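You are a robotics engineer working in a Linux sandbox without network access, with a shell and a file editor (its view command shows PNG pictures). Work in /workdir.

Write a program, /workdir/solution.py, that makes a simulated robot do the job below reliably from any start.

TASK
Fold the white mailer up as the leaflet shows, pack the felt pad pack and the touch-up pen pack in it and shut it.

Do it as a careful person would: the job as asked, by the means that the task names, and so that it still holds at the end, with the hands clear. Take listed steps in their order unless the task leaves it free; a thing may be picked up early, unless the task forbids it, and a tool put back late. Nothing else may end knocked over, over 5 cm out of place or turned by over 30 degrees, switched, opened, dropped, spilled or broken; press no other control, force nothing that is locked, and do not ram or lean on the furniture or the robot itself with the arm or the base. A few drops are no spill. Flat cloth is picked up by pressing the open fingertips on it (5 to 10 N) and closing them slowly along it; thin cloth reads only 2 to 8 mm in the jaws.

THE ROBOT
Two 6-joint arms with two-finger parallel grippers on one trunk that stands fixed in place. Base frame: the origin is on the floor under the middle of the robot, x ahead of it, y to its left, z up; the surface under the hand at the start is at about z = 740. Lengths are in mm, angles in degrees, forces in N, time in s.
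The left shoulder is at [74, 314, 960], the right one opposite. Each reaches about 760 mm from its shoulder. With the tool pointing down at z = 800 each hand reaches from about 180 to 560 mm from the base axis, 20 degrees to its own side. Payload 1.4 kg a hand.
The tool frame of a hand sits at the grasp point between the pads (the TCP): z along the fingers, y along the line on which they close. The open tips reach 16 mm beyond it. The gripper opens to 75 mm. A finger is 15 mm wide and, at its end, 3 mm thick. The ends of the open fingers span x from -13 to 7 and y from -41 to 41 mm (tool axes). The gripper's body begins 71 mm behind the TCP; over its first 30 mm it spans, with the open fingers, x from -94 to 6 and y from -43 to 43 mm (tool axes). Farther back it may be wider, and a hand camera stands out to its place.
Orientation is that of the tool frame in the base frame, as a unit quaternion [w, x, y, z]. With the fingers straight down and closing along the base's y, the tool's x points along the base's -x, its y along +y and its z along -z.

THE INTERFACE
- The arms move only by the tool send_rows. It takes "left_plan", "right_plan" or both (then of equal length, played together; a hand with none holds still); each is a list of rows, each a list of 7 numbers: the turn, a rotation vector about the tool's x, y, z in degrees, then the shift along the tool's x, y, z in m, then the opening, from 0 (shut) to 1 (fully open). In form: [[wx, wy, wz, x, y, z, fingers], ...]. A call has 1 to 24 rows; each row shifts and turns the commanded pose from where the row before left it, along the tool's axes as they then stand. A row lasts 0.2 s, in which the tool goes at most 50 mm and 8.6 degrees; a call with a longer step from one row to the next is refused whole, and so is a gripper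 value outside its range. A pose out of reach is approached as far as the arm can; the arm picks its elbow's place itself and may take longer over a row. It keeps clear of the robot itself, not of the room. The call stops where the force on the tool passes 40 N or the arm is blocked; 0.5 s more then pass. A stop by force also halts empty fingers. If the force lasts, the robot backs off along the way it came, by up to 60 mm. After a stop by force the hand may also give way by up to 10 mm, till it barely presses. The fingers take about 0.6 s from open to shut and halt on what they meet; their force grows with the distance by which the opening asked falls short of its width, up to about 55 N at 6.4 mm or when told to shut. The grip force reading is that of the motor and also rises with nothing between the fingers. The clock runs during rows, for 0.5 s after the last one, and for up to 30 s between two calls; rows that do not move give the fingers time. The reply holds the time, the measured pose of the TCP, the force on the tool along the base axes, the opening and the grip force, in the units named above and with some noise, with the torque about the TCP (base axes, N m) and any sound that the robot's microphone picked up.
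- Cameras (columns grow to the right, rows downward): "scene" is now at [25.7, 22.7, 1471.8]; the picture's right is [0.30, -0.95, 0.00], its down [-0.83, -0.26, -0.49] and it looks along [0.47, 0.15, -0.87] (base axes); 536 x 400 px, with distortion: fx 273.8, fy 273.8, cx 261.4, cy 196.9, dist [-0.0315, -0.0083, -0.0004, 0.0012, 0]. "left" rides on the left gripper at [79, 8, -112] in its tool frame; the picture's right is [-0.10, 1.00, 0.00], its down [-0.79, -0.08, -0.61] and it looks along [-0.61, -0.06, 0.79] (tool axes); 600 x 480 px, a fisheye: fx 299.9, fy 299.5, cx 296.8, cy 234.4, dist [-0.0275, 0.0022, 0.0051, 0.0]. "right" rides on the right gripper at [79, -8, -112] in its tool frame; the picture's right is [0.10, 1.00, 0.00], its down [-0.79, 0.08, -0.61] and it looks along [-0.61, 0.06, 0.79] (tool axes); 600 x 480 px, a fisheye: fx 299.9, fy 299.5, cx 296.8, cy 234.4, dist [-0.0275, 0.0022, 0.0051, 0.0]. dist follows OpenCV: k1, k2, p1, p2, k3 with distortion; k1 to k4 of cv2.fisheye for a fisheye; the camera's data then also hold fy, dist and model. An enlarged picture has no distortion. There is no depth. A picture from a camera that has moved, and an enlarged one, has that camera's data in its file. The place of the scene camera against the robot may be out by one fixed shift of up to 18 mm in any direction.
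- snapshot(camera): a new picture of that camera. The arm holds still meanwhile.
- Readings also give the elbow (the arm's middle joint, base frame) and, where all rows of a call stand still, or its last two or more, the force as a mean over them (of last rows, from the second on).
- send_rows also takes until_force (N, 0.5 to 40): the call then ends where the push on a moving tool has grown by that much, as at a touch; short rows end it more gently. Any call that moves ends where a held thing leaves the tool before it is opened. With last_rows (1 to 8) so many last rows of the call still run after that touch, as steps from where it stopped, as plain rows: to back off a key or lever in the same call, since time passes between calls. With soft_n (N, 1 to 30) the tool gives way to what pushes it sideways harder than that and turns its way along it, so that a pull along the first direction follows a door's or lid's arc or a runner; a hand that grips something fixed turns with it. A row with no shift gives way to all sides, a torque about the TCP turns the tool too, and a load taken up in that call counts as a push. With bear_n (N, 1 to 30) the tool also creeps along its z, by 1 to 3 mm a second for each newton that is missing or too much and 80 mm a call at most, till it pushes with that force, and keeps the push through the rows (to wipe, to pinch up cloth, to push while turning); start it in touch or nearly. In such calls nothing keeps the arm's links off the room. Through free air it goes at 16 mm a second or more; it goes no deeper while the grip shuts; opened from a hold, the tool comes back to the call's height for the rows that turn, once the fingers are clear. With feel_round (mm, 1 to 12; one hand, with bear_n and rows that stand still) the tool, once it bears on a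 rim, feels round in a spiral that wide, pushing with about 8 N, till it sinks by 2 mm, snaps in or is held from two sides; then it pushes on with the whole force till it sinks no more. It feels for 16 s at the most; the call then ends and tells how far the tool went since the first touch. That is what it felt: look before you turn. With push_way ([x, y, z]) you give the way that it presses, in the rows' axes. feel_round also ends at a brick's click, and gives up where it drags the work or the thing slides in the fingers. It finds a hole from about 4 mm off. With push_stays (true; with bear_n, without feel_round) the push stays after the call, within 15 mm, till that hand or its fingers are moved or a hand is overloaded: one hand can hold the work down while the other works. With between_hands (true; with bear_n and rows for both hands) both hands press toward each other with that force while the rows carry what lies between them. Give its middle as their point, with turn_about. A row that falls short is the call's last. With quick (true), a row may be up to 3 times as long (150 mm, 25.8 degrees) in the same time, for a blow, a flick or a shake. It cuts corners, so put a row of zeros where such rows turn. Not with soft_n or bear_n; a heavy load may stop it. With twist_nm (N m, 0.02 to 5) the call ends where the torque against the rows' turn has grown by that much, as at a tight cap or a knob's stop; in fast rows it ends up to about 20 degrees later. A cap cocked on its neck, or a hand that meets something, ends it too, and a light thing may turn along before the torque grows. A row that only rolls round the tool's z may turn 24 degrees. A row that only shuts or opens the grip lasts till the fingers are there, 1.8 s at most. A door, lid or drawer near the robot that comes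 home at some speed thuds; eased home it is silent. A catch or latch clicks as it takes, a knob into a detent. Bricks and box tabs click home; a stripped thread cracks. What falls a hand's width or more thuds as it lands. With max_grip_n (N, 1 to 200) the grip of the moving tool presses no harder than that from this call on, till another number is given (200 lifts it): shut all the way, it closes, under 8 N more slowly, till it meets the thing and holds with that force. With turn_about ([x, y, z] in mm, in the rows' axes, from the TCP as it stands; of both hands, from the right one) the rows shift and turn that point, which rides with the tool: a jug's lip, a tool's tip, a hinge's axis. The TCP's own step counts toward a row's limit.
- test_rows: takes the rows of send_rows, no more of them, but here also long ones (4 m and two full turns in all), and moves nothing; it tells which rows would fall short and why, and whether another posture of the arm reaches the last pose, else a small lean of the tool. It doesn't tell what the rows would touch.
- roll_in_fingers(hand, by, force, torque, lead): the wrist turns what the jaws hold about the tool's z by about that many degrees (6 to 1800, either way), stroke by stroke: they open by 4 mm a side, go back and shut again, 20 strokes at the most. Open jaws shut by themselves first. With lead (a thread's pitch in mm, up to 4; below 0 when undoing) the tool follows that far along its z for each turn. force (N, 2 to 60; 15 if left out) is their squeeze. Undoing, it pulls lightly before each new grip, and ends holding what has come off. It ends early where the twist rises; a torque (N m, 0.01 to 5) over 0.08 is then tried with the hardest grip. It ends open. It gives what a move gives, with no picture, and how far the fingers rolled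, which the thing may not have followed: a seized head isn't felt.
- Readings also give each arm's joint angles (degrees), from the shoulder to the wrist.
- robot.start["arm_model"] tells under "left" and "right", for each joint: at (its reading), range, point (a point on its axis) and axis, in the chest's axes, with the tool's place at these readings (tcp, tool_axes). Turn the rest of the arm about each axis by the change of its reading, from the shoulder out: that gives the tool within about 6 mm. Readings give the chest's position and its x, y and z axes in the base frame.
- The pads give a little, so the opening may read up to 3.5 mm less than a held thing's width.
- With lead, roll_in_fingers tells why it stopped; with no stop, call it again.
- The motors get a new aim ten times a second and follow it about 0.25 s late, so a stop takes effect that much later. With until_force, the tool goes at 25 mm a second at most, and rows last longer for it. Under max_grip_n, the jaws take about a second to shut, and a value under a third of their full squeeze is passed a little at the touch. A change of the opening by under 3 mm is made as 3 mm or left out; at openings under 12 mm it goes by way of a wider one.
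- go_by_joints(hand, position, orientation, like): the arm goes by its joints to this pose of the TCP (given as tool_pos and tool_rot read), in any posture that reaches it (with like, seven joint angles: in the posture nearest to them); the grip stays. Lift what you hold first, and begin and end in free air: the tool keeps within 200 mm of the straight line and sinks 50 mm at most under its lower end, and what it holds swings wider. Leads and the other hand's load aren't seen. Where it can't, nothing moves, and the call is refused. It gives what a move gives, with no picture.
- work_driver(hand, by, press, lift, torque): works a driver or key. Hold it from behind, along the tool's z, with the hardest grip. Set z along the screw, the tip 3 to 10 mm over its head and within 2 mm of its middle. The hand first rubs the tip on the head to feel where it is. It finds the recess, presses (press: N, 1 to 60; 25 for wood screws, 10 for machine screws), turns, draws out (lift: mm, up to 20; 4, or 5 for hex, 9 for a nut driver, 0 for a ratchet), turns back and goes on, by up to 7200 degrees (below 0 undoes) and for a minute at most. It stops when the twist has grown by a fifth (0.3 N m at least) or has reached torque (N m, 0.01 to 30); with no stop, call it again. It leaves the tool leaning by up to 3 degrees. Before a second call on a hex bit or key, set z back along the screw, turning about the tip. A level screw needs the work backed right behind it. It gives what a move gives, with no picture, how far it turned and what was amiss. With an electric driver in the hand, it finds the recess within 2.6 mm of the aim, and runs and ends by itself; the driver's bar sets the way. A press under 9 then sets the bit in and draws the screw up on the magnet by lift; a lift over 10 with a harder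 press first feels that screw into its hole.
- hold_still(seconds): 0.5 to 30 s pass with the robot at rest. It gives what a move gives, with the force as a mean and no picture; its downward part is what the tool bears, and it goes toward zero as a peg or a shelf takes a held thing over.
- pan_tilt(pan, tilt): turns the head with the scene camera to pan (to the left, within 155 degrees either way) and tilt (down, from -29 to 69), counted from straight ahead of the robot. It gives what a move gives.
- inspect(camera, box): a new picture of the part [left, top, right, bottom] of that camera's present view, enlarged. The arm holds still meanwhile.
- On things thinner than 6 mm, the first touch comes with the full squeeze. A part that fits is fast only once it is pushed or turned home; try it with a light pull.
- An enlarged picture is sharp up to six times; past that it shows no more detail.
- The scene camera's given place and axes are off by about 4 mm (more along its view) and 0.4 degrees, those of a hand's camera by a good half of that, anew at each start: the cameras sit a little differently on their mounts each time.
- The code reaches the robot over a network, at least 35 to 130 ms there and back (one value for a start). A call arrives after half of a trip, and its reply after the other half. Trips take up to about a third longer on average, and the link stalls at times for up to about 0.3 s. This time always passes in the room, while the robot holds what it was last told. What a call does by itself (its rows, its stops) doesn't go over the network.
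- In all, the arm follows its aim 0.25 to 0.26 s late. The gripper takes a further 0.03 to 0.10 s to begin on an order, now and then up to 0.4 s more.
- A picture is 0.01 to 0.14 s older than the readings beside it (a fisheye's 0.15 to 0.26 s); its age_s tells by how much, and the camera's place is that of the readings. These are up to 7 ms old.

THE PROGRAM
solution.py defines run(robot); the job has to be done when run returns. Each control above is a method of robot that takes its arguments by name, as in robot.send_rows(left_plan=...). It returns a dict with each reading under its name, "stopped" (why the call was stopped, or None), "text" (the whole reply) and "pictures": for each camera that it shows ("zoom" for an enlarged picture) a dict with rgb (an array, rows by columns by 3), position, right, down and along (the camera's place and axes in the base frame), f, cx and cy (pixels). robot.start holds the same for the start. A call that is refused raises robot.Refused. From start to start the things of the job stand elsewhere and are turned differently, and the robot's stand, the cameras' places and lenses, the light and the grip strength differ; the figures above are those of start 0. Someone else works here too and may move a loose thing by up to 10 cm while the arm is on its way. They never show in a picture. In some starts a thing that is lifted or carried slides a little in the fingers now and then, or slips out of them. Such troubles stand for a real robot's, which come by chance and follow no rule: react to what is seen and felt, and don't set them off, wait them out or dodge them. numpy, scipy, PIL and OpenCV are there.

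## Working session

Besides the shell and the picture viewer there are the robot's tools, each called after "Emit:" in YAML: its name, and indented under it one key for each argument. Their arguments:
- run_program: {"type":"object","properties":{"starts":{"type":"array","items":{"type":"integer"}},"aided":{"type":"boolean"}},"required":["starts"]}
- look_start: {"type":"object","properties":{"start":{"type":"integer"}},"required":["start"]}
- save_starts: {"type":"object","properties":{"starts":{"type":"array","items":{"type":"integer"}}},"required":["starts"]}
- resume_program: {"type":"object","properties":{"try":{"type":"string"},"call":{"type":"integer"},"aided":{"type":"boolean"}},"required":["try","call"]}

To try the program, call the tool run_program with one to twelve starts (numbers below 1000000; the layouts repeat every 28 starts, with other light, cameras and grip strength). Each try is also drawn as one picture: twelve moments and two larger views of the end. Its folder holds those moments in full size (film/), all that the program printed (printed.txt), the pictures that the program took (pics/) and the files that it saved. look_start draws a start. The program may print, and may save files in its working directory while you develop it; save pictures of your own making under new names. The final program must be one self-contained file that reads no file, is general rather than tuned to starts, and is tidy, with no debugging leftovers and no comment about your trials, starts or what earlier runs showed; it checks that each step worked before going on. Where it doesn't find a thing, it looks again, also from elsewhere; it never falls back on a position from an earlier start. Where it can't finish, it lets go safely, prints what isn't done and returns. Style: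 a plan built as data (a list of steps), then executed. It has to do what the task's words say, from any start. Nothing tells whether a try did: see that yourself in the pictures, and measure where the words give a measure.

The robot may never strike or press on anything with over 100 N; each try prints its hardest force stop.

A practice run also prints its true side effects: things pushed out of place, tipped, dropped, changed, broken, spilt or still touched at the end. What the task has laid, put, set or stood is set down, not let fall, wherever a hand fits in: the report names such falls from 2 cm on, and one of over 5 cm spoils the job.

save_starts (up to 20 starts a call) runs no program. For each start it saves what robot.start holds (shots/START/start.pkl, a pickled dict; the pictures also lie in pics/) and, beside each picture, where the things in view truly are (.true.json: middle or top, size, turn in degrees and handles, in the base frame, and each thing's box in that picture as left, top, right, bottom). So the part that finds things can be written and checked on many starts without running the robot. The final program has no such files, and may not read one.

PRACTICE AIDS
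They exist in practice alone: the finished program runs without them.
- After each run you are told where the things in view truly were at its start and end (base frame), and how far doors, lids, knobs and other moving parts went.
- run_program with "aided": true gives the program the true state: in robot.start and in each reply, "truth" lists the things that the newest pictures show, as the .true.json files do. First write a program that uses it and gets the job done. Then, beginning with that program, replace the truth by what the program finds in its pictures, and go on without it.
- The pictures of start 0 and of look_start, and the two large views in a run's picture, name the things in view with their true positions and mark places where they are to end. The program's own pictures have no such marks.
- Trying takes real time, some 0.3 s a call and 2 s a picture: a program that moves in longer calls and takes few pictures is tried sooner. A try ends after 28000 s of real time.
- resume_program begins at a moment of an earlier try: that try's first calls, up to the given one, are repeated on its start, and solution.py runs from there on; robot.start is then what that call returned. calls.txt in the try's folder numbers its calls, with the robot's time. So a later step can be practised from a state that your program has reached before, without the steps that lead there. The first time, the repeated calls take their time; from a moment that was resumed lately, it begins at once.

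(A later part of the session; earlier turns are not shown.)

```bash
cd /workdir/dev; cat geo.py arm.py; cat /tmp/ed.py
```

```text
import collections
import contextlib
import heapq
import itertools
import re
import numpy as np
import cv2
from scipy.ndimage import map_coordinates
from scipy.optimize import least_squares, nnls
from scipy.spatial.transform import Rotation

HANDS = ('left', 'right')
X, Y, Z = np.eye(3)
DOWN = np.diag([-1., 1., -1.])


# ---------------------------------------------------------------- geometry
def rot(axis, deg):
    axis = np.asarray(axis, float)
    return turn(axis / np.linalg.norm(axis) * deg)


def turn(vec):
    """Rotation matrix of a rotation vector in degrees."""
    return cv2.Rodrigues(np.radians(np.asarray(vec, float)))[0]


def turn_of(R):
    return np.degrees(Rotation.from_matrix(R).as_rotvec())


def pose(p=(0, 0, 0), R=None):
    T = np.eye(4)
    T[:3, 3] = p
    if R is not None:
        T[:3, :3] = R
    return T


def inv(T):
    return pose(-T[:3, :3].T @ T[:3, 3], T[:3, :3].T)


def at(T, P):
    return np.asarray(P, float) @ T[:3, :3].T + T[:3, 3]


def hinge(point, axis, deg):
    R = rot(axis, deg)
    return pose(point - R @ point, R)


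def unit(v):
    v = np.asarray(v, float)
    return v / (np.linalg.norm(v, axis=-1, keepdims=True) + 1e-12)


def wrap(deg):
    return (deg + 180) % 360 - 180


def along(t, keys, *values):
    """Each list of values, interpolated at t."""
    return [np.interp(t, keys, v) for v in values]


def gap(A, B):
    """Shift (mm) and turn (degrees), in base axes, that lead from pose A to pose B."""
    return B[:3, 3] - A[:3, 3], turn_of(B[:3, :3] @ A[:3, :3].T)


def blend(A, B, t):
    d, w = gap(A, B)
    return pose(A[:3, 3] + d * t, turn(w * t) @ A[:3, :3])


def nudge(T, v):
    """Pose T shifted by v[:3] and turned about its own origin by v[3:], in base axes."""
    return pose(T[:3, 3] + v[:3], turn(v[3:]) @ T[:3, :3])


def tool(azimuth, dip, roll=0):
    """Fingers pointing along an azimuth, dipped below level; at roll 0 the camera is underneath."""
    return rot([0, 0, 1], azimuth) @ rot([0, 1, 0], dip - 90) @ DOWN @ rot([0, 0, 1], roll)


# ---------------------------------------------------------------- the mailer
# Its frame lies in the middle of the floor panel: x toward the lid, y to the left, z up.
CARD = 3.0


def mailer_panels():
    """name: (parent, point on the crease, crease axis, outline of the flat panel)"""
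    def both(half):
        return half + [(x, -y) for x, y in half[::-1]]
    ear = [(54.5, 89.5), (54.5, 133), (58, 136.6), (91.5, 136.6), (106, 111.5), (107.2, 89.5)]
    wing = [(112, 81), (113.3, 90), (116.5, 98), (122.8, 107), (135, 118), (153.5, 130.3), (184.5, 130.3),
            (202, 81)]
    inner = [(48.7, 158), (46, 212.9), (9.5, 212.9), (8, 215.7)]
    panels = {
        'floor': ('table', (51.5, 0), (0, 1), both([(-51.5, 93), (51.5, 93)])),
        'front': ('floor', (-51.5, 0), (0, 1), both([(-98.4, 0), (-99.9, 5.5), (-103.9, 9.5), (-109.4, 11),
                                                     (-109.4, 90.1), (-51.5, 90.1)])[:-1]),
        'back': ('table', (51.5, 0), (0, -1), both([(51.5, 90.1), (109.5, 90.1)])),
        'lid': ('back', (109.5, 0), (0, -1), both([(109.5, 82.4), (208.4, 82.4)])),
        'tuck': ('lid', (208.4, 0), (0, -1), both([(208.4, 77.1), (238, 77.1), (246, 75.5), (253.5, 71),
                                                   (258.2, 63.5), (259.8, 55)])),
    }
    for side, s in (('left ', 1), ('right ', -1)):
        for name, parent, y, outline in (
                ('front ear', 'front', 89.5, [(-x, y) for x, y in ear]),
                ('back ear', 'back', 89.5, ear),
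                ('wing', 'lid', 81, wing),
                ('outer', 'floor', 93, [(-53, 93), (-53, 151), (53, 151), (53, 93)]),
                ('top', side + 'outer', 151, [(-49, 151), (-48.7, 158), (48.7, 158), (49, 151)]),
                ('inner', side + 'top', 158, inner + [(-x, y) for x, y in inner[::-1]])):
            panels[side + name] = (parent, (0, s * y), (s, 0), [(u, s * v) for u, v in outline])
    out = {}
    for name, (parent, point, axis, outline) in panels.items():
        outline = np.array(outline, float)
        if cv2.contourArea(outline.astype('f4'), True) < 0:
            outline = outline[::-1]
        out[name] = (parent, np.array([*point, 0.]), np.array([*axis, 0.]), outline)
    return out


PANELS = mailer_panels()


def panel_poses(T, folds):
    """Pose of each panel's flat coordinates, for the mailer's pose T and the folds in degrees."""
    poses = {}
    for name, (parent, point, axis, _) in PANELS.items():
        poses[name] = poses.get(parent, T) @ hinge(point, axis, folds.get(name, 0))
    return poses


def edge_samples(step=4.0):
    """Points along the cut edges: (panel, place in the flat blank, outward normal)."""
    samples = []
    loops = [(name, p[3]) for name, p in PANELS.items()]
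    loops += [('floor', np.array([(-10.8, y - 2.2), (-10.8, y + 2.2), (10.8, y + 2.2), (10.8, y - 2.2)]))
              for y in (-86.2, 86.2)]
    for k, (name, loop) in enumerate(loops):
        for a, b in zip(loop, np.roll(loop, -1, 0)):
            length = np.linalg.norm(b - a)
            if length < 4:
                continue
            normal = np.array([b[1] - a[1], a[0] - b[0]]) / length
            n = max(1, round(length / step))
            for t in (np.arange(n) + .5) / n:
                p = a + (b - a) * t
                joined = k < len(PANELS) and any(
                    cv2.pointPolygonTest(other[3].astype('f4'), tuple(p + normal * .7), False) >= 0
                    for other in PANELS.values())
                if not joined:
                    samples.append((list(PANELS).index(name), (*p, 0), (*normal, 0)))
    return [np.array(column) for column in zip(*samples)]


EDGE_PANEL, EDGE_POINT, EDGE_NORMAL = edge_samples()


# ---------------------------------------------------------------- cameras
def camera_pose(pic):
    return pose(pic['position'], Rotation.from_matrix(np.c_[pic['right'], pic['down'], pic['along']]).as_matrix())


def project(pic, C, P):
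    """Pixels of base points P in a picture whose camera stands at pose C."""
    x, y, z = np.moveaxis(at(inv(C), P), -1, 0)
    if pic.get('model') == 'fisheye':
        r = np.hypot(x, y) + 1e-9
        t = np.arctan2(r, z)
        k = pic['dist']
        g = t * (1 + k[0] * t ** 2 + k[1] * t ** 4 + k[2] * t ** 6 + k[3] * t ** 8) / r
        x, y = x * g, y * g
    else:
        z = np.maximum(z, 1)
        x, y = x / z, y / z
        if 'dist' in pic:
            k1, k2, p1, p2, k3 = pic['dist']
            r2 = np.minimum(x * x + y * y, 2.5)
            g = 1 + k1 * r2 + k2 * r2 ** 2 + k3 * r2 ** 3
            x, y = x * g + 2 * p1 * x * y + p2 * (r2 + 2 * x * x), y * g + p1 * (r2 + 2 * y * y) + 2 * p2 * x * y
    return np.stack([x * pic['f'] + pic['cx'], y * pic.get('fy', pic['f']) + pic['cy']], -1)


def rays(pic, C, uv):
    """Unit directions, in base axes, of the pixels uv."""
    uv = np.asarray(uv, float).reshape(-1, 1, 2)
    K = np.array([[pic['f'], 0, pic['cx']], [0, pic.get('fy', pic['f']), pic['cy']], [0, 0, 1]])
    undo = cv2.fisheye.undistortPoints if pic.get('model') == 'fisheye' else cv2.undistortPoints
    xy = undo(uv, K, np.array(pic.get('dist', [0.] * 5), float))[:, 0]
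    return unit(np.c_[xy, np.ones(len(xy))]) @ C[:3, :3].T


def on_level(pic, C, uv, z):
    d = rays(pic, C, uv)
    return C[:3, 3] + d * ((z - C[2, 3]) / d[:, 2:])


def sample(image, uv):
    return map_coordinates(image, [uv[..., 1], uv[..., 0]], order=1, mode='nearest')


# ---------------------------------------------------------------- the arms
JOINTS = [0, 1, 3, 4, 5, 6]
TIP = 16.0
END = (0, 0, TIP)
OPENING = 75.0


class Trouble(Exception):
    """A step did not work."""


class Arm:
    """One arm: its joints, what was last commanded, and how its true pose differs from its readings."""
    # Joint offsets, sag per N m, and the shift of the arm's foot: expected values and spreads.
    USUAL = np.array([0, 0, 0, 0, 0, 0, .08, .5, 1, 0, 0, 0])
    SPREAD = np.array([1.5, 2.5, 3, 4, 3, 3, .1, .3, .7, 9, 9, 7])
    STIFFNESS = np.array([4, 6, 3.7, .3, .28, .15])  # N m per degree
    astray = False

    def __init__(self, name, start):
        model = start['arm_model'][name]
        self.name, self.side = name, 1 if name == 'left' else -1
        self.chest = pose(start['chest position'])
        self.zero, self.range, self.points, self.axes = (
            np.array(model[key], float)[JOINTS] for key in ('at', 'range', 'point', 'axis'))
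        self.axes = unit(self.axes)
        self.home = pose(model['tcp'], Rotation.from_matrix(np.array(model['tool_axes']).T).as_matrix())
        self.errors = self.USUAL.copy()
        self.sightings = []
        self.read(start)
        self.local_q, self.local = self.q, np.zeros(6)
        self.mount = inv(self.reading) @ camera_pose(start['pictures'][name])
        self.grip, self.astray = self.width, False
        self.let_be()

    def let_be(self):
        self.command, self.command_q, self.goal_q, self.push = self.reading, self.q, self.q, np.zeros(3)

    def read(self, reply):
        w, *xyz = reply[self.name + '_tool_rot']
        self.reading = pose(reply[self.name + '_tool_pos'], Rotation.from_quat([*xyz, w]).as_matrix())
        self.q = np.array(reply[self.name + '_joint angles'], float)[JOINTS]
        self.width = reply[self.name + '_gripper_width']
        self.force = np.array(reply[self.name + '_force'])

    def chain(self, q):
        """Tool pose, and each joint's axis and point, at the joint angles q."""
        T, axes, points = self.chest, [], []
        for angle, point, axis in zip(q - self.zero, self.points, self.axes):
            axes.append(T[:3, :3] @ axis)
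            points.append(at(T, point))
            T = T @ hinge(point, axis, angle)
        return T @ self.home, np.array(axes), np.array(points)

    def true_chain(self, q, errors=None):
        near = np.exp(-np.sum(((q - self.local_q) / [25, 25, 40, 40, 40, 70]) ** 2)) if errors is None else 0
        errors = self.errors if errors is None else errors
        T, axes, points = self.chain(q)
        centres = np.r_[(points[1:4] + points[2:5]) / 2, points[5:], [at(T, [-44, 0, -85])]]
        weights = np.array([11.8, 8.8, 4.4, 3.9, 6.9])
        q = q + errors[:6]
        for j in (1, 2, 3):
            lever = weights[j - 1:] @ (centres[j - 1:] - points[j]) / 1000
            q[j] += errors[5 + j] * (lever[0] * axes[j, 1] - lever[1] * axes[j, 0])
        T, axes, points = self.chain(q)
        return nudge(pose(errors[9:]) @ T, self.local * near), axes, points + errors[9:]

    def truly(self, q, reading, errors=None):
        return self.true_chain(q, errors)[0] @ inv(self.chain(q)[0]) @ reading

    @property
    def now(self):
        return self.truly(self.q, self.reading)

    @property
    def goal(self):
        return self.true_chain(self.goal_q)[0]

    def give(self, q, push):
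        """How far the soft joints must be commanded beyond q for the fingertips to exert this force."""
        T, axes, points = self.chain(q)
        return np.cross(axes, at(T, [0, 0, TIP]) - points) @ push / 1000 / self.STIFFNESS

    def solve(self, T, q):
        """Joint readings near q that put the tool truly at T, and by how much (mm and degrees) they miss it.
        At the end of its reach the hand leans, rather than that the fingertips fall short."""
        low, high = self.range[:, 0] + [2, 2, 24, 2, 8, 2], self.range[:, 1] - 2
        for _ in range(25):
            here, axes, points = self.true_chain(q)
            d, w = at(T, END) - at(here, END), gap(here, T)[1]
            J, free = np.r_[np.radians(np.cross(axes, at(here, END) - points)).T, axes.T * .5], np.ones(6, bool)
            for _ in range(2):
                step = np.linalg.solve((J * free).T @ (J * free) + .005 * np.eye(6), (J * free).T @ np.r_[d, w * .5])
                free &= np.where(step < 0, q > low, q < high)
            if np.abs(step).max() < .01:
                break
            q = np.clip(q + step * min(1, 20 / np.abs(step).max()), low, high)
        return q, np.linalg.norm(np.r_[d, w])

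    def postures(self, poses):
        """Joint readings that take the tool through these poses, as far as they are within reach."""
        q, miss = self.solve(poses[0], np.array([10., 40, 100, 0, 80, 0]))
        if miss > .5:
            q = np.r_[q[:5], -.8 * q[5]]
        for T in poses:
            q, miss = self.solve(T, q)
            if miss > .5:
                return
            yield q

    def margin(self, q):
        """Degrees to the nearest stop of a joint, or to a stretched elbow."""
        return (np.abs(self.range - q[:, None]).min(1) - [0, 0, 15, 0, 0, 0]).min()

    def learn(self, camera, weight=1.0):
        """Take in where the hand's camera truly stood at the present readings."""
        self.sightings.append((self.q, self.reading, camera @ inv(self.mount), weight))

        def misfit(x):
            rows = [(x - self.USUAL) / self.SPREAD]
            for q, reading, seen, w in self.sightings:
                d, t = gap(self.truly(q, reading, x), seen)
                rows.append(np.r_[d / .9, t / .3] * w)
            return np.concatenate(rows)
        self.errors = least_squares(misfit, self.errors, x_scale=self.SPREAD, loss='soft_l1', f_scale=2,
                                    max_nfev=6).x
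        self.local_q = self.q
        self.local = .8 * np.concatenate(gap(self.truly(self.q, self.reading, self.errors), self.sightings[-1][2]))


class Rig:
    """Both arms, moved along waypoints given as true poses."""

    def __init__(self, robot):
        self.robot = robot
        self.arms = {name: Arm(name, robot.start) for name in HANDS}
        self.left, self.right = self.arms['left'], self.arms['right']
        self.reply, self.heard = robot.start, set()

    def call(self, control, **arguments):
        self.reply = getattr(self.robot, control)(**arguments)
        self.heard.update(re.findall(r'\w+', self.reply.get('heard', '')))
        if 'left_tool_pos' in self.reply:
            for arm in self.arms.values():
                arm.read(self.reply)
        return self.reply

    def note(self, *_):
        pass

    def move(self, paths, speed=20.0, spin=6.0, rest=0, **options):
        """paths: for each moving arm a list of waypoints. A waypoint is a pose, an opening in mm, a force in N
        (as a list) that the fingertips are to exert, a tuple of these, or None."""
        track = {arm: [(arm.goal, arm.grip, arm.push)] for arm in paths}
        for k in range(max(map(len, paths.values()))):
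            ends, n = {}, 1
            for arm, path in paths.items():
                T, grip, push = before = track[arm][-1]
                item = path[k] if k < len(path) else None
                for part in item if isinstance(item, tuple) else (item,):
                    if isinstance(part, np.ndarray):
                        T = part
                    elif isinstance(part, list):
                        push = np.array(part, float)
                    elif isinstance(part, (int, float)):
                        grip = part
                ends[arm] = T, grip, push
                d, w = gap(before[0], T)
                n = max(n, np.linalg.norm(d) / speed, np.linalg.norm(w) / spin, abs(grip - before[1]) / 25,
                        np.linalg.norm(push - before[2]) / 5)
            n = int(np.ceil(n - 1e-3))
            self.note(paths, k, n)
            for arm in paths:
                (A, a, f), (B, b, g) = track[arm][-1], ends[arm]
                track[arm] += [(blend(A, B, t), a + (b - a) * t, f + (g - f) * t) for t in np.arange(1, n + 1) / n]
        plans = {}
        for arm, steps in track.items():
            q, plans[arm] = arm.goal_q, []
            for T, grip, push in steps[1:] + steps[-1:] * rest:
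                q, miss = arm.solve(T, q)
                if miss > 16:
                    raise Trouble(f'the {arm.name} arm does not reach {T[:3, 3].round()} (joints {q.round()})')
                self.strain = max(getattr(self, 'strain', 0), miss)
                plans[arm].append((q, grip, push))
        return self.play(plans, **options)

    def travel(self, routes, **options):
        """Go through free air by the joints, which never runs into their stops.
        routes: for each moving arm a list of joint readings."""
        plans = {}
        for arm, route in routes.items():
            corners = np.array([arm.goal_q, *route])
            rows = np.r_[0, np.abs(np.diff(corners, axis=0) / [3, 3, 3.5, 5, 5, 6]).max(1).cumsum()]
            plans[arm] = corners, rows
        n = int(max(rows[-1] for _, rows in plans.values())) + 1
        self.note({}, 0, n)
        stopped = self.play({arm: [(np.array(along(rows[-1] * k / n, rows, *corners.T)), arm.grip, np.zeros(3))
                                   for k in range(1, n + 1)] for arm, (corners, rows) in plans.items()}, **options)
        for arm in routes:
            self.anchor(arm)
        return stopped

    def settle(self):
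        """Wait till the arms are at rest."""
        for _ in range(4):
            before = {arm: arm.q for arm in self.arms.values()}
            if all(np.abs(arm.goal_q - q).max() < 1.5 for arm, q in before.items()):
                return
            self.call('hold_still', seconds=.6)
            if all(np.abs(arm.q - q).max() < .15 for arm, q in before.items()):
                return

    def dwell(self, seconds):
        self.call('hold_still', seconds=min(seconds, 30))

    def snapshot(self, arm):
        self.settle()
        return self.call('snapshot', camera=arm.name)['pictures'][arm.name]

    def play(self, plans, carrying=False, **options):
        """Send lists of (joint readings, opening, force), one row each. Tells why it stopped, if it did."""
        while any(plans.values()):
            rows = {}
            for arm, plan in plans.items():
                rows[arm.name + '_plan'] = []
                for arm.goal_q, arm.grip, arm.push in plan[:24]:
                    arm.command_q = arm.goal_q + arm.give(arm.goal_q, arm.push)
                    T = arm.chain(arm.command_q)[0]
                    d, w = gap(arm.command, T)
                    T = blend(arm.command, T, 1 / max(1, np.linalg.norm(d) / 49, np.linalg.norm(w) / 8.5))
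                    step, arm.command = inv(arm.command) @ T, T
                    row = [*turn_of(step[:3, :3]), *step[:3, 3] / 1000, np.clip(arm.grip / OPENING, 0, 1)]
                    rows[arm.name + '_plan'].append([float(v) for v in row])
            aims = {arm: arm.command for arm in self.arms.values()}
            reply, done = self.call('send_rows', **rows, **options), 24
            stopped = reply['stopped']
            for arm in self.arms.values():
                short = next((reply[key] for key in reply if key.startswith(arm.name + ' hand out of reach')), None)
                if reply['stopped'] or short:
                    arm.let_be()
                    arm.astray = True
                if short and np.linalg.norm(gap(arm.reading, aims[arm])[0]) > 20:
                    stopped = short
            if stopped:
                if carrying or 'left the tool' not in stopped:
                    return stopped
                done = min(int(re.search(r'row (\d+)', stopped).group(1)), min(map(len, plans.values())) - 1)
            plans = {arm: plan[done:] for arm, plan in plans.items()}
        return None

    def anchor(self, arm):
        """After a stop or a row that fell short the commanded pose is not known exactly; in free air, name it anew."""
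        if arm.astray:
            x, y, z, w = Rotation.from_matrix(arm.command[:3, :3]).as_quat()
            self.call('go_by_joints', hand=arm.name, position=arm.command[:3, 3].tolist(), orientation=[w, x, y, z],
                      like=np.insert(arm.q, 2, 0).tolist())
            arm.astray = False
def sub(f,a,b,n=1):
    p='/workdir/dev/'+f+'.py'; s=open(p).read(); assert s.count(a)>=1,(f,a); assert n==0 or s.count(a)==n,(f,a,s.count(a)); open(p,'w').write(s.replace(a,b))
```

```bash
cd /workdir/dev; cat flat.py see.py track.py
```

```text
def fit_flat(pic, place, spread, reaches=(40, 25, 14, 8, 4, 3, 3)):
    """Fit the flat blank's outline. place(x) gives the camera's and the blank's pose."""
    blue = cv2.GaussianBlur(pic['rgb'][:, :, 2].astype('f4'), (0, 0), .7)
    dark = cv2.dilate(cv2.erode((pic['rgb'].max(2) < 85).astype('u1'), np.ones((7, 7))), np.ones((15, 15)))
    dark = dark.astype('f4')
    P, x = EDGE_POINT + [0, 0, CARD / 2], np.zeros(len(spread))
    for reach in reaches:
        C, T = place(x)
        uv = project(pic, C, at(T, P))
        n = unit(project(pic, C, at(T, P + np.cross([0, 0, 1], EDGE_NORMAL))) - uv)[:, ::-1] * [1, -1]
        n *= np.sign(((project(pic, C, at(T, P + EDGE_NORMAL)) - uv) * n).sum(1))[:, None]
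        s = np.arange(-reach - 1, reach + 1.1, .5)
        profile = sample(blue, uv[:, None] + n[:, None] * s[:, None])
        drop, s = (profile[:, :-4] - profile[:, 4:]) * (profile[:, :-4] > 110), s[2:-2]
        k = np.clip(np.argmax(drop * np.exp(-.5 * (s / reach) ** 2), 1), 1, len(s) - 2)
        a, b, c = (drop[np.arange(len(k)), k + i] for i in (-1, 0, 1))
        found = uv + n * (s[k] + .5 * np.clip(.5 * (a - c) / (a - 2 * b + c - 1e-6), -1, 1))[:, None]
        ok = (b > 20) & (uv > 4).all(1) & (uv < np.array(blue.shape[::-1]) - 4).all(1)
        ok &= (sample(dark, found) < .1) & (sample(dark, uv) < .1)

        def misfit(x):
            C, T = place(x)
            return np.r_[((project(pic, C, at(T, P[ok])) - found[ok]) * n[ok]).sum(1), x / spread * .3]
        fit = least_squares(misfit, x, loss='cauchy', f_scale=max(.4, reach / 6), max_nfev=8)
        x = fit.x
    good = (np.abs(fit.fun[:ok.sum()]) < 1).sum()
    return *place(x), good, good / max(ok.sum(), 1)


def finger_tips(pic, mount):
    """Pixels of the two open fingertips in a hand camera's picture, or None where they do not stand out."""
    found = []
    s = np.arange(-16, 16.01, .25)
    X, Y = np.meshgrid(s, s)
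    for uv in project(pic, mount, TIP_MARKS):
        patch = sample(pic['rgb'].max(2).astype('f4'), np.stack([X, Y], -1) + uv)
        low, high = np.percentile(patch, (6, 65))
        labels = cv2.connectedComponents((patch < (low + high) / 2).astype('u1'))[1]
        finger = labels == np.bincount(labels[-1][labels[-1] > 0], minlength=2).argmax()
        end = finger & (Y < Y[finger].min() + 3)
        if high - low < 60 or not 12 < end.sum() / 16 < 22:
            return None
        found.append(uv + [X[end].mean(), Y[end].mean()])
    return np.array(found)


TIP_MARKS = np.array([[5.2, -39.4, 14.3], [5.2, 39.4, 14.3]])


def fit_mount(pics, mount):
    """The hand camera's pose in the tool frame, from where it sees the fingertips."""
    tips = [t for t in (finger_tips(pic, mount) for pic in pics) if t is not None]
    if not tips:
        return mount
    tips, spread = np.median(tips, 0), np.array([2, 2, 2, .25, .25, .25])
    fit = least_squares(lambda x: np.r_[(project(pics[0], nudge(mount, x), TIP_MARKS) - tips).ravel() / .3,
                                        x / spread], np.zeros(6))
    return nudge(mount, fit.x)


# ---------------------------------------------------------------- seeing
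TABLE = 740.0
FLOOR = TABLE + 1.4
CUBE = np.array(list(itertools.product((-.5, .5), repeat=3)))
PACKS = {'felt pad pack': np.array([75., 45, 17]), 'pen pack': np.array([115., 28, 17])}


def on_table(x, y, yaw=0., z=FLOOR):
    return pose([x, y, z], rot(Z, yaw))


def heading(T):
    return np.degrees(np.arctan2(T[1, 0], T[0, 0]))


def slid(T, v):
    """Pose T shifted by v[:2] and turned by v[2] on the table."""
    return nudge(T, [v[0], v[1], 0, 0, 0, v[2]])


class View:
    """A picture, with its colours measured against those of the table top."""

    def __init__(self, pic, camera, wood=None):
        self.pic, self.camera = pic, camera
        rgb = cv2.GaussianBlur(pic['rgb'].astype('f4'), (0, 0), .7)
        r, g, b = rgb.reshape(-1, 3)[::7].T
        self.wood = np.median(rgb.reshape(-1, 3)[::7][(r > 90) & (b < .72 * r) & (g > .66 * r)], 0) if wood is None else wood
        self.r, self.g, self.b = np.moveaxis(rgb / self.wood, -1, 0)
        self.white = np.clip((self.b - 1.25) / .45, 0, 1)

    def pixels(self, P):
        return project(self.pic, self.camera, P)

    def faces(self, lit=False):
        """How much each pixel looks like a white face of the card, or only like a well lit one, from 0 to 1."""
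        blue = self.b - self.r
        around, red = (cv2.morphologyEx(image, cv2.MORPH_CLOSE, np.ones((7, 7))) for image in (blue, self.r))
        signs = [(around / np.maximum(red * red, .2) - .08) / .2, blue / np.maximum(around, .05) * 1.25 - .1, (red - .35) / .3]
        return np.prod(np.clip(signs[:2 + lit], 0, 1), 0)

    def grey(self):
        """The ratio of blue to red in things without colour."""
        return np.median((self.b / (self.r + .01))[self.b > 1.3 * self.r + .02])

    def tint(self, name):
        """How much each pixel looks like this pack, from 0 to 1: its top and sides, and its colour alone."""
        green = (self.g + .03) / (self.r + .03)
        if name == 'pen pack':
            return (np.clip((.98 - green) / .2, 0, 1),) * 2
        body = np.clip((green - 1.04) / .24, 0, 1) * np.clip((1.15 - self.r) / .25, 0, 1)
        return body, body * np.clip(cv2.GaussianBlur(self.b - self.grey() * self.r, (0, 0), 2) / .08, 0, 1)

    def from_above(self, image, z, step, x=(130, 870), y=(-560, 560)):
        """The image as a map of the level z: rows run along x, columns along y."""
        x, y = np.arange(*x, step), np.arange(*y, step)
        uv = self.pixels(np.stack(np.broadcast_arrays(x[:, None], y, z), -1)).astype('f4')
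        return cv2.remap(image.astype('f4'), uv[..., 0], uv[..., 1], cv2.INTER_LINEAR), x, y


def best_match(chart, x, y, shape, yaws, margin):
    """Where on a chart the polygons shape(yaw) are filled best, with the least of anything around them."""
    step, best = x[1] - x[0], (-np.inf, None)
    half = int((max(np.hypot(*p.T).max() for yaw in yaws for p in shape(yaw)) + margin) / step) + 1
    chart = cv2.copyMakeBorder(chart, half, half, half, half, cv2.BORDER_CONSTANT, value=0)
    for yaw in yaws:
        body = np.zeros((2 * half + 1,) * 2, 'f4')
        for p in shape(yaw):
            cv2.fillPoly(body, [((p / step + half)[:, ::-1] * 16).astype('i4')], 1, shift=4)
        rim = cv2.dilate(body, np.ones((int(margin / step) * 2 + 1,) * 2)) - body
        score = (cv2.matchTemplate(chart, body / body.sum(), cv2.TM_CCORR)
                 - cv2.matchTemplate(np.abs(chart), rim / rim.sum(), cv2.TM_CCORR))
        i, j = np.unravel_index(score.argmax(), score.shape)
        if score[i, j] > best[0]:
            best = score[i, j], (x[i], y[j], yaw)
    return best


def spot_blank(view):
    """Rough pose of the flat blank anywhere on the table, or None."""
    def outline(yaw):
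        return [panel[3] @ rot(Z, yaw)[:2, :2].T for panel in PANELS.values()]
    score, place = best_match(*view.from_above(view.white, TABLE + CARD, 4.), outline, range(0, 360, 3), 16)
    return on_table(*place) if score > .55 else None


def spot_pack(view, name):
    """Pose of a pack that lies anywhere on the table, or None."""
    size, (body, colour) = PACKS[name], view.tint(name)
    corners, middle = CUBE * size, TABLE + size[2] / 2

    def silhouette(yaw, slant=np.zeros(2)):
        P = corners @ rot(Z, yaw).T
        return [cv2.convexHull((P[:, :2] + P[:, 2:] * slant).astype('f4'))[:, 0]]

    def filled(tint, step, *window):
        chart, x, y = view.from_above(tint, middle, step, *window)
        chart = cv2.morphologyEx(chart, cv2.MORPH_CLOSE, np.ones((int(8 / step) * 2 + 1,) * 2))
        return chart - .6 * (1 - chart) * view.from_above(view.white, middle, step, *window)[0], x, y
    score, (x, y, yaw) = best_match(*filled(colour, 3.), silhouette, range(0, 180, 6), 15)
    if score < .5:
        return None
    slant = ([x, y] - view.camera[:2, 3]) / (view.camera[2, 3] - middle)
    score, place = best_match(*filled(body, .7, (x - 90, x + 90), (y - 90, y + 90)), lambda a: silhouette(a, slant),
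                              yaw + np.arange(-12, 12.1, 1.5), 9)
    return on_table(*place, middle) if score > .55 else None


def spot_packed(view, box, name):
    """The outline of what shows of a pack in the tray, in the mailer's frame, or None."""
    length, width, height = PACKS[name]
    colour = view.tint(name)[0] > .7 if name == 'pen pack' else view.b > 1.45 * view.grey() * (view.r + .02)
    x, y = np.arange(-45, 75.), np.arange(-90, 91.)
    uv = view.pixels(at(box, np.stack(np.broadcast_arrays(x[:, None], y, CARD / 2 + height), -1))).astype('f4')
    chart = cv2.remap(colour.astype('u1'), uv[..., 0], uv[..., 1], cv2.INTER_NEAREST)
    chart = cv2.morphologyEx(cv2.morphologyEx(chart, cv2.MORPH_CLOSE, np.ones((5, 5))), cv2.MORPH_OPEN, np.ones((4, 4)))
    if chart.sum() < .15 * length * width:
        return None
    outline = max(cv2.findContours(chart, cv2.RETR_EXTERNAL, cv2.CHAIN_APPROX_NONE)[0], key=cv2.contourArea)
    return outline[:, 0, ::-1] + [x[0], y[0]]


def spot_table_edge(view):
    """How far ahead of the robot the table top begins."""
    chart, x, y = view.from_above(view.r * (view.b < 1.25 * view.r), TABLE, 2.)
    level = np.percentile(chart[:, np.abs(y) < 480], 70, axis=1)
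    top = level > .85 * np.median(level[(x > 360) & (x < 460)])
    return x[np.argmax(np.convolve(top, np.ones(25), 'valid') == 25)]


def spot_leaflet(view, blank, edge):
    """The near left corner of the leaflet's stand, or None."""
    chart, x, y = view.from_above((view.b > 1.3) & (view.b > 1.45 * view.r), TABLE, 3.)
    chart = (chart > .5) & (x[:, None] > edge + 150) & (x[:, None] < edge + 500) & (y < 100) & (y > -400)
    covered = np.zeros(chart.shape, 'u1')
    for panel in PANELS.values():
        outline = at(blank, np.c_[panel[3], np.zeros(len(panel[3]))])[:, :2]
        cv2.fillPoly(covered, [((outline - [x[0], y[0]]) / 3)[:, ::-1].round().astype('i4')], 1)
    chart = cv2.morphologyEx(chart.astype('u1'), cv2.MORPH_CLOSE, np.ones((3, 3))) > cv2.dilate(covered, np.ones((7, 7)))
    _, labels, stats, _ = cv2.connectedComponentsWithStats(cv2.morphologyEx(chart.astype('u1'), cv2.MORPH_OPEN, np.ones((5, 5))))
    if len(stats) < 2 or stats[1:, 4].max() < 600:
        return None
    i, j = np.nonzero(labels == 1 + stats[1:, 4].argmax())
    near = np.percentile(x[i], 1)
    return np.array([near, np.percentile(y[j][x[i] < near + 50], 99.5)])


# ---------------------------------------------------------------- following the folds
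def flat_labels():
    """Which panel lies at each millimetre of the flat blank."""
    labels = np.full((460, 460), -1, 'i4')
    for k, panel in enumerate(PANELS.values()):
        cv2.fillPoly(labels, [((panel[3] + [150, 230])[:, ::-1] * 16).astype('i4')], k, shift=4)
    return labels


def faces(point, axis, outline):
    """A panel's outer face, which ends where the bend begins, its middle and its inner face."""
    outer = outline + 3 * np.cross(Z, axis)[:2] * (np.abs((outline - point[:2]) @ axis[1::-1]) < .1)[:, None]
    return np.array([[(x, y, z, 1) for x, y in loop] for loop, z in ((outer, -CARD / 2), (outline, 0), (outline, CARD / 2))])


LABELS = flat_labels()
FACES = [faces(*panel[1:]) for panel in PANELS.values()]
CUTS = np.stack([EDGE_POINT + a * np.cross(Z, EDGE_NORMAL) + b * Z for a, b in ((-2, -1), (2, -1), (2, 1), (-2, 1))], 1)
MOUTH = np.array([(-50, -85, 58, 1), (50, -85, 58, 1), (50, 85, 58, 1), (-50, 85, 58, 1)])
# The change of a fold that moves the card by about a millimetre.
PER_MM = {'floor': .5, 'back': .4, 'lid': .5, 'outer': .6}
STAY, DAMP, CUT, HIGH = .1, .1, 90, .85


def uncovered(view, arms):
    """The pixels in which neither an arm nor a pack stands."""
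    def disc(image, P, radius):
        size = radius * view.pic['f'] / max(at(inv(view.camera), P)[2], 100)
        cv2.circle(image, view.pixels(P).clip(-9999, 9999).astype(int), int(size), 1, -1)
    covered, near = np.zeros((2, *view.r.shape), 'u1')
    for T, _, points in arms:
        wrist = at(T, [-44, 0, -166])
        motor = unit(points[4] - wrist)
        for a, b, radius in ((points[2], points[3], 56), (points[3], wrist, 45), (wrist + 50 * motor, wrist + 85 * motor, 40),
                             (*at(T, [[0, 0, -122], [85, 0, -120]]), 13)):
            for P in np.linspace(a, b, 12):
                disc(covered, P, radius)
        for P in at(T, [*itertools.product((-80, -40, 0), (-50, 0, 50), (-55, -100)), *itertools.product([-10], (-35, 0, 35), [-10]),
                        (-44, 0, -166), (85, 0, -115)]):
            disc(near, P, 48)
    packs = (view.tint('pen pack')[0] > .6) | (view.tint('felt pad pack')[1] > .6) & (view.r < .5)
    packs = cv2.dilate(cv2.morphologyEx(packs.astype('u1'), cv2.MORPH_OPEN, np.ones((7, 7))), np.ones((5, 5)))
    dark = cv2.dilate(cv2.erode((view.r < .62).astype('u1'), np.ones((9, 9))), np.ones((17, 17)))
    return 1 - (covered | packs | near & dark)


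class Likeness:
    """Compares an enlarged picture with drawings of the mailer: its white faces, less the brown cut edges."""

    def __init__(self, view, scenery, known, lit=False):
        self.view, self.scenery, self.known = view, (scenery * 255).astype('u1'), known
        self.card, pic = (view.faces(lit) * 255).astype('u1'), view.pic
        self.lens = np.array([[pic['f'], 0, pic['cx']], [0, pic['f'], pic['cy']], [0, 0, 1]]) @ inv(view.camera)[:3]

    def drawing(self, box, folds):
        def pixels(P):
            return (P[..., :2] / P[..., 2:] * 16).astype('i4')

        def paint(k):
            for face in pixels(FACES[k][int(eyes[k, 2] > 0):][:2] @ lenses[k].T):
                cv2.fillPoly(image, [face], 255, shift=4)
        poses = np.array(list(panel_poses(box, folds).values()))
        image, lenses, back = self.scenery.copy(), self.lens @ poses, np.linalg.inv(poses)
        eyes = (back @ self.view.camera[:, 3])[:, :3]
        for k in range(len(poses)):
            paint(k)
        if folds['lid'] > 15:
            cv2.fillPoly(image, [pixels(MOUTH @ lenses[0].T)], np.interp(folds['lid'], [15, 55], [255, 40]), shift=4)
            for name in ('lid', 'tuck'):
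                paint(list(PANELS).index(name))
        facing = ((eyes[EDGE_PANEL] - EDGE_POINT) * EDGE_NORMAL).sum(1) > 90
        panel = EDGE_PANEL[facing]
        points = poses[panel] @ np.c_[EDGE_POINT + EDGE_NORMAL, np.ones(len(facing))][facing, :, None]
        points = (points[..., 0] @ back.transpose(0, 2, 1))[..., :3]
        share = (points[..., 2:] - np.sign(eyes[:, None, 2:]) * CARD / 2) / (points[..., 2:] - eyes[:, None, 2:] + 1e-9)
        crossing = np.clip(points + share * (eyes[:, None] - points) + [150.5, 230.5, 0], 0, 459).astype(int)
        covered = (LABELS[crossing[..., 0], crossing[..., 1]] == np.arange(len(poses))[:, None]) & (share[..., 0] > 0)
        cuts = CUTS[facing] @ lenses[panel, :, :3].transpose(0, 2, 1) + lenses[panel, None, :, 3]
        for cut in pixels(cuts[~covered.any(0)]):
            cv2.fillConvexPoly(image, cut, CUT, shift=4)
        return image

    def difference(self, a, b, level):
        image = cv2.subtract(a, b, mask=self.known, dtype=cv2.CV_32F)
        for _ in range(level):
            image = cv2.pyrDown(image)
        return (image - HIGH * cv2.GaussianBlur(image, (0, 0), 2)).ravel() * (2 ** level / 255)

    def misfit(self, box, folds, level=1):
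        """About how many pixels the drawing gets wrong."""
        return np.square(self.difference(self.card, self.drawing(box, folds), level)).sum()

    def best(self, options, level):
        """Of options (pose, folds, how far-fetched), the pose and folds that are most like the picture."""
        return min(options, key=lambda option: self.misfit(*option[:2], level) + option[2])[:2]

    def refine(self, box, folds, free, levels):
        """Gauss-Newton steps on blurred pictures; what the picture does not show stays as it is."""
        def state(x):
            x = x * scale
            return slid(box, x[:3]), {**folds, **{name: folds[name] + a for name, a in zip(free, x[3:])}}
        scale = np.array([1, 1, .3] + [PER_MM.get(name.split()[-1], 1.2) for name in free])
        x, each = np.zeros(len(scale)), np.eye(len(scale))
        for level in levels:
            J = np.array([self.difference(self.drawing(*state(x + d)), self.drawing(*state(x - d)), level) for d in each * 2 ** level / 2]) / 2 ** level
            x += np.linalg.solve(J @ J.T + (STAY + DAMP) * each, J @ self.difference(self.card, self.drawing(*state(x)), level) - STAY * x)
        return state(x)

    def likely(self, box, folds, loose, count):
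        """The few settings of the loose creases that are most like the picture, and well apart."""
        grid = np.array([*itertools.product(*loose.values())])
        options = [{**folds, **dict(zip(loose, angles))} for angles in grid]
        misfits = np.array([self.misfit(box, option, 2) for option in options])
        for _ in range(count if loose else 0):
            k = misfits.argmin()
            misfits[np.abs(grid[:, :2] - grid[k, :2]).max(1) < 16] = np.inf
            yield options[k]

    def agreement(self, box, folds):
        """How much of the drawing's contrast is found in the picture, from 0 to 1."""
        drawn, seen = (self.difference(image, self.scenery, 1) for image in (self.drawing(box, folds), self.card))
        return drawn @ seen / np.sqrt((drawn @ drawn) * (seen @ seen) + 1)

    def fit(self, box, folds, slack, loose, reach):
        """The pose and folds that the picture shows. slack: creases that may have given a little;
        loose: the angles at which others may stand; reach: how far to search."""
        def settle(box, folds):
            for name in slack:
                if name not in loose:
                    box, folds = self.best([(box, {**folds, name: folds[name] + a}, .5 * abs(a)) for a in range(-24, 25, 3)], 2)
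            return *self.refine(box, folds, free, (2, 2, 1)), 0
        free = list(dict.fromkeys([*slack, *loose]))
        found = self.best([settle(box, option) for option in (folds, *self.likely(box, folds, loose, 3))], 1)
        folds = {**folds, **{name: found[1][name] for name in loose}}
        moves = itertools.product(*[range(-36 * reach, 36 * reach + 1, 12)] * 2, range(-15 * reach, 15 * reach + 1, 5))
        moved = self.best([(slid(box, move), folds, .5 * np.linalg.norm(move) / reach) for move in moves], 3)[0]
        moved = self.refine(moved, folds, (), (3, 3, 2))[0]
        found = self.best([(*found, 0)] + [settle(moved, option) for option in (folds, *self.likely(moved, folds, loose, 2))], 1)
        return self.refine(*found, free, (1, 1))


class Eyes:
    """The head camera, held still over the table."""

    def __init__(self, rig):
        self.rig, self.levelling = rig, np.eye(4)
        rig.call('pan_tilt', pan=0, tilt=60)
        self.whole, self.scenery = self.wide(), None

    def view(self, pic, wood=None):
        return View(pic, self.levelling @ camera_pose(pic), wood)

    def wide(self):
        return self.view(self.rig.call('snapshot', camera='scene')['pictures']['scene'])

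    def zoom(self, points, margin=9):
        """An enlarged picture that holds these points."""
        uv, size = self.whole.pixels(points), np.array(self.whole.r.shape[::-1])
        half = size * max(1 / 12, *((np.ptp(uv, axis=0) / 2 + margin) / size))
        middle = np.clip((uv.min(0) + uv.max(0)) / 2, half, size - half)
        box = [int(v) for v in (*(middle - half), *(middle + half))]
        return self.view(self.rig.call('inspect', camera='scene', box=box)['pictures']['zoom'], self.whole.wood)

    def blank(self, level=False):
        """Pose of the flat blank, or None. It lies level, so it can also show how the camera is tilted."""
        self.whole = self.wide()
        rough = spot_blank(self.whole)
        if rough is None:
            return None
        view = self.zoom(at(rough, EDGE_POINT))
        place = (lambda x: nudge(rough, x)) if level else (lambda x: slid(rough, x))
        _, T, count, share = fit_flat(view.pic, lambda x: (view.camera, place(x)),
                                      np.array([9, 9, 12, .5, .5, 3] if level else [9, 9, 3.]), (12, 8, 4, 3, 3))
        if count < 120 or share < .7:
            return None
        flat = on_table(*T[:2, 3], heading(T))
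        self.levelling = flat @ inv(T) @ self.levelling
        covered = np.zeros(self.whole.r.shape, 'u1')
        for outline in FACES:
            cv2.fillPoly(covered, [self.whole.pixels(at(T, outline[1, :, :3])).round().astype('i4')], 1)
        self.scenery = self.whole.faces() * (1 - cv2.dilate(covered, np.ones((7, 7))))
        return flat

    def mailer(self, box, folds, slack, loose):
        """The pose and folds of the mailer, which were these. It is sought farther off if they fit badly."""
        states = [folds] + [{**folds, name: a} for name, span in loose.items() for a in np.linspace(span[0], span[-1], 4)]
        points = np.concatenate([at(T, outline[1, :, :3]) for state in states for T, outline in zip(panel_poses(box, state).values(), FACES)])
        best = (-1, None)
        for reach in (1, 3):
            view = self.zoom(points, 13 * reach)
            ground = on_level(view.pic, view.camera, np.indices(view.r.shape)[::-1].reshape(2, -1).T, TABLE)
            behind = sample(self.scenery, self.whole.pixels(ground)).reshape(view.r.shape)
            known = uncovered(view, [arm.true_chain(arm.q) for arm in self.rig.arms.values()])
            likeness = Likeness(view, behind, known, lit='lid' in loose)
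            found = likeness.fit(box, folds, slack, loose, reach)
            best = max(best, (likeness.agreement(*found), found), key=lambda option: option[0])
            self.agreement = best[0]
            if best[0] > .75:
                break
        if best[0] < .5:
            raise Trouble('the mailer is not to be seen')
        return best[1]
```

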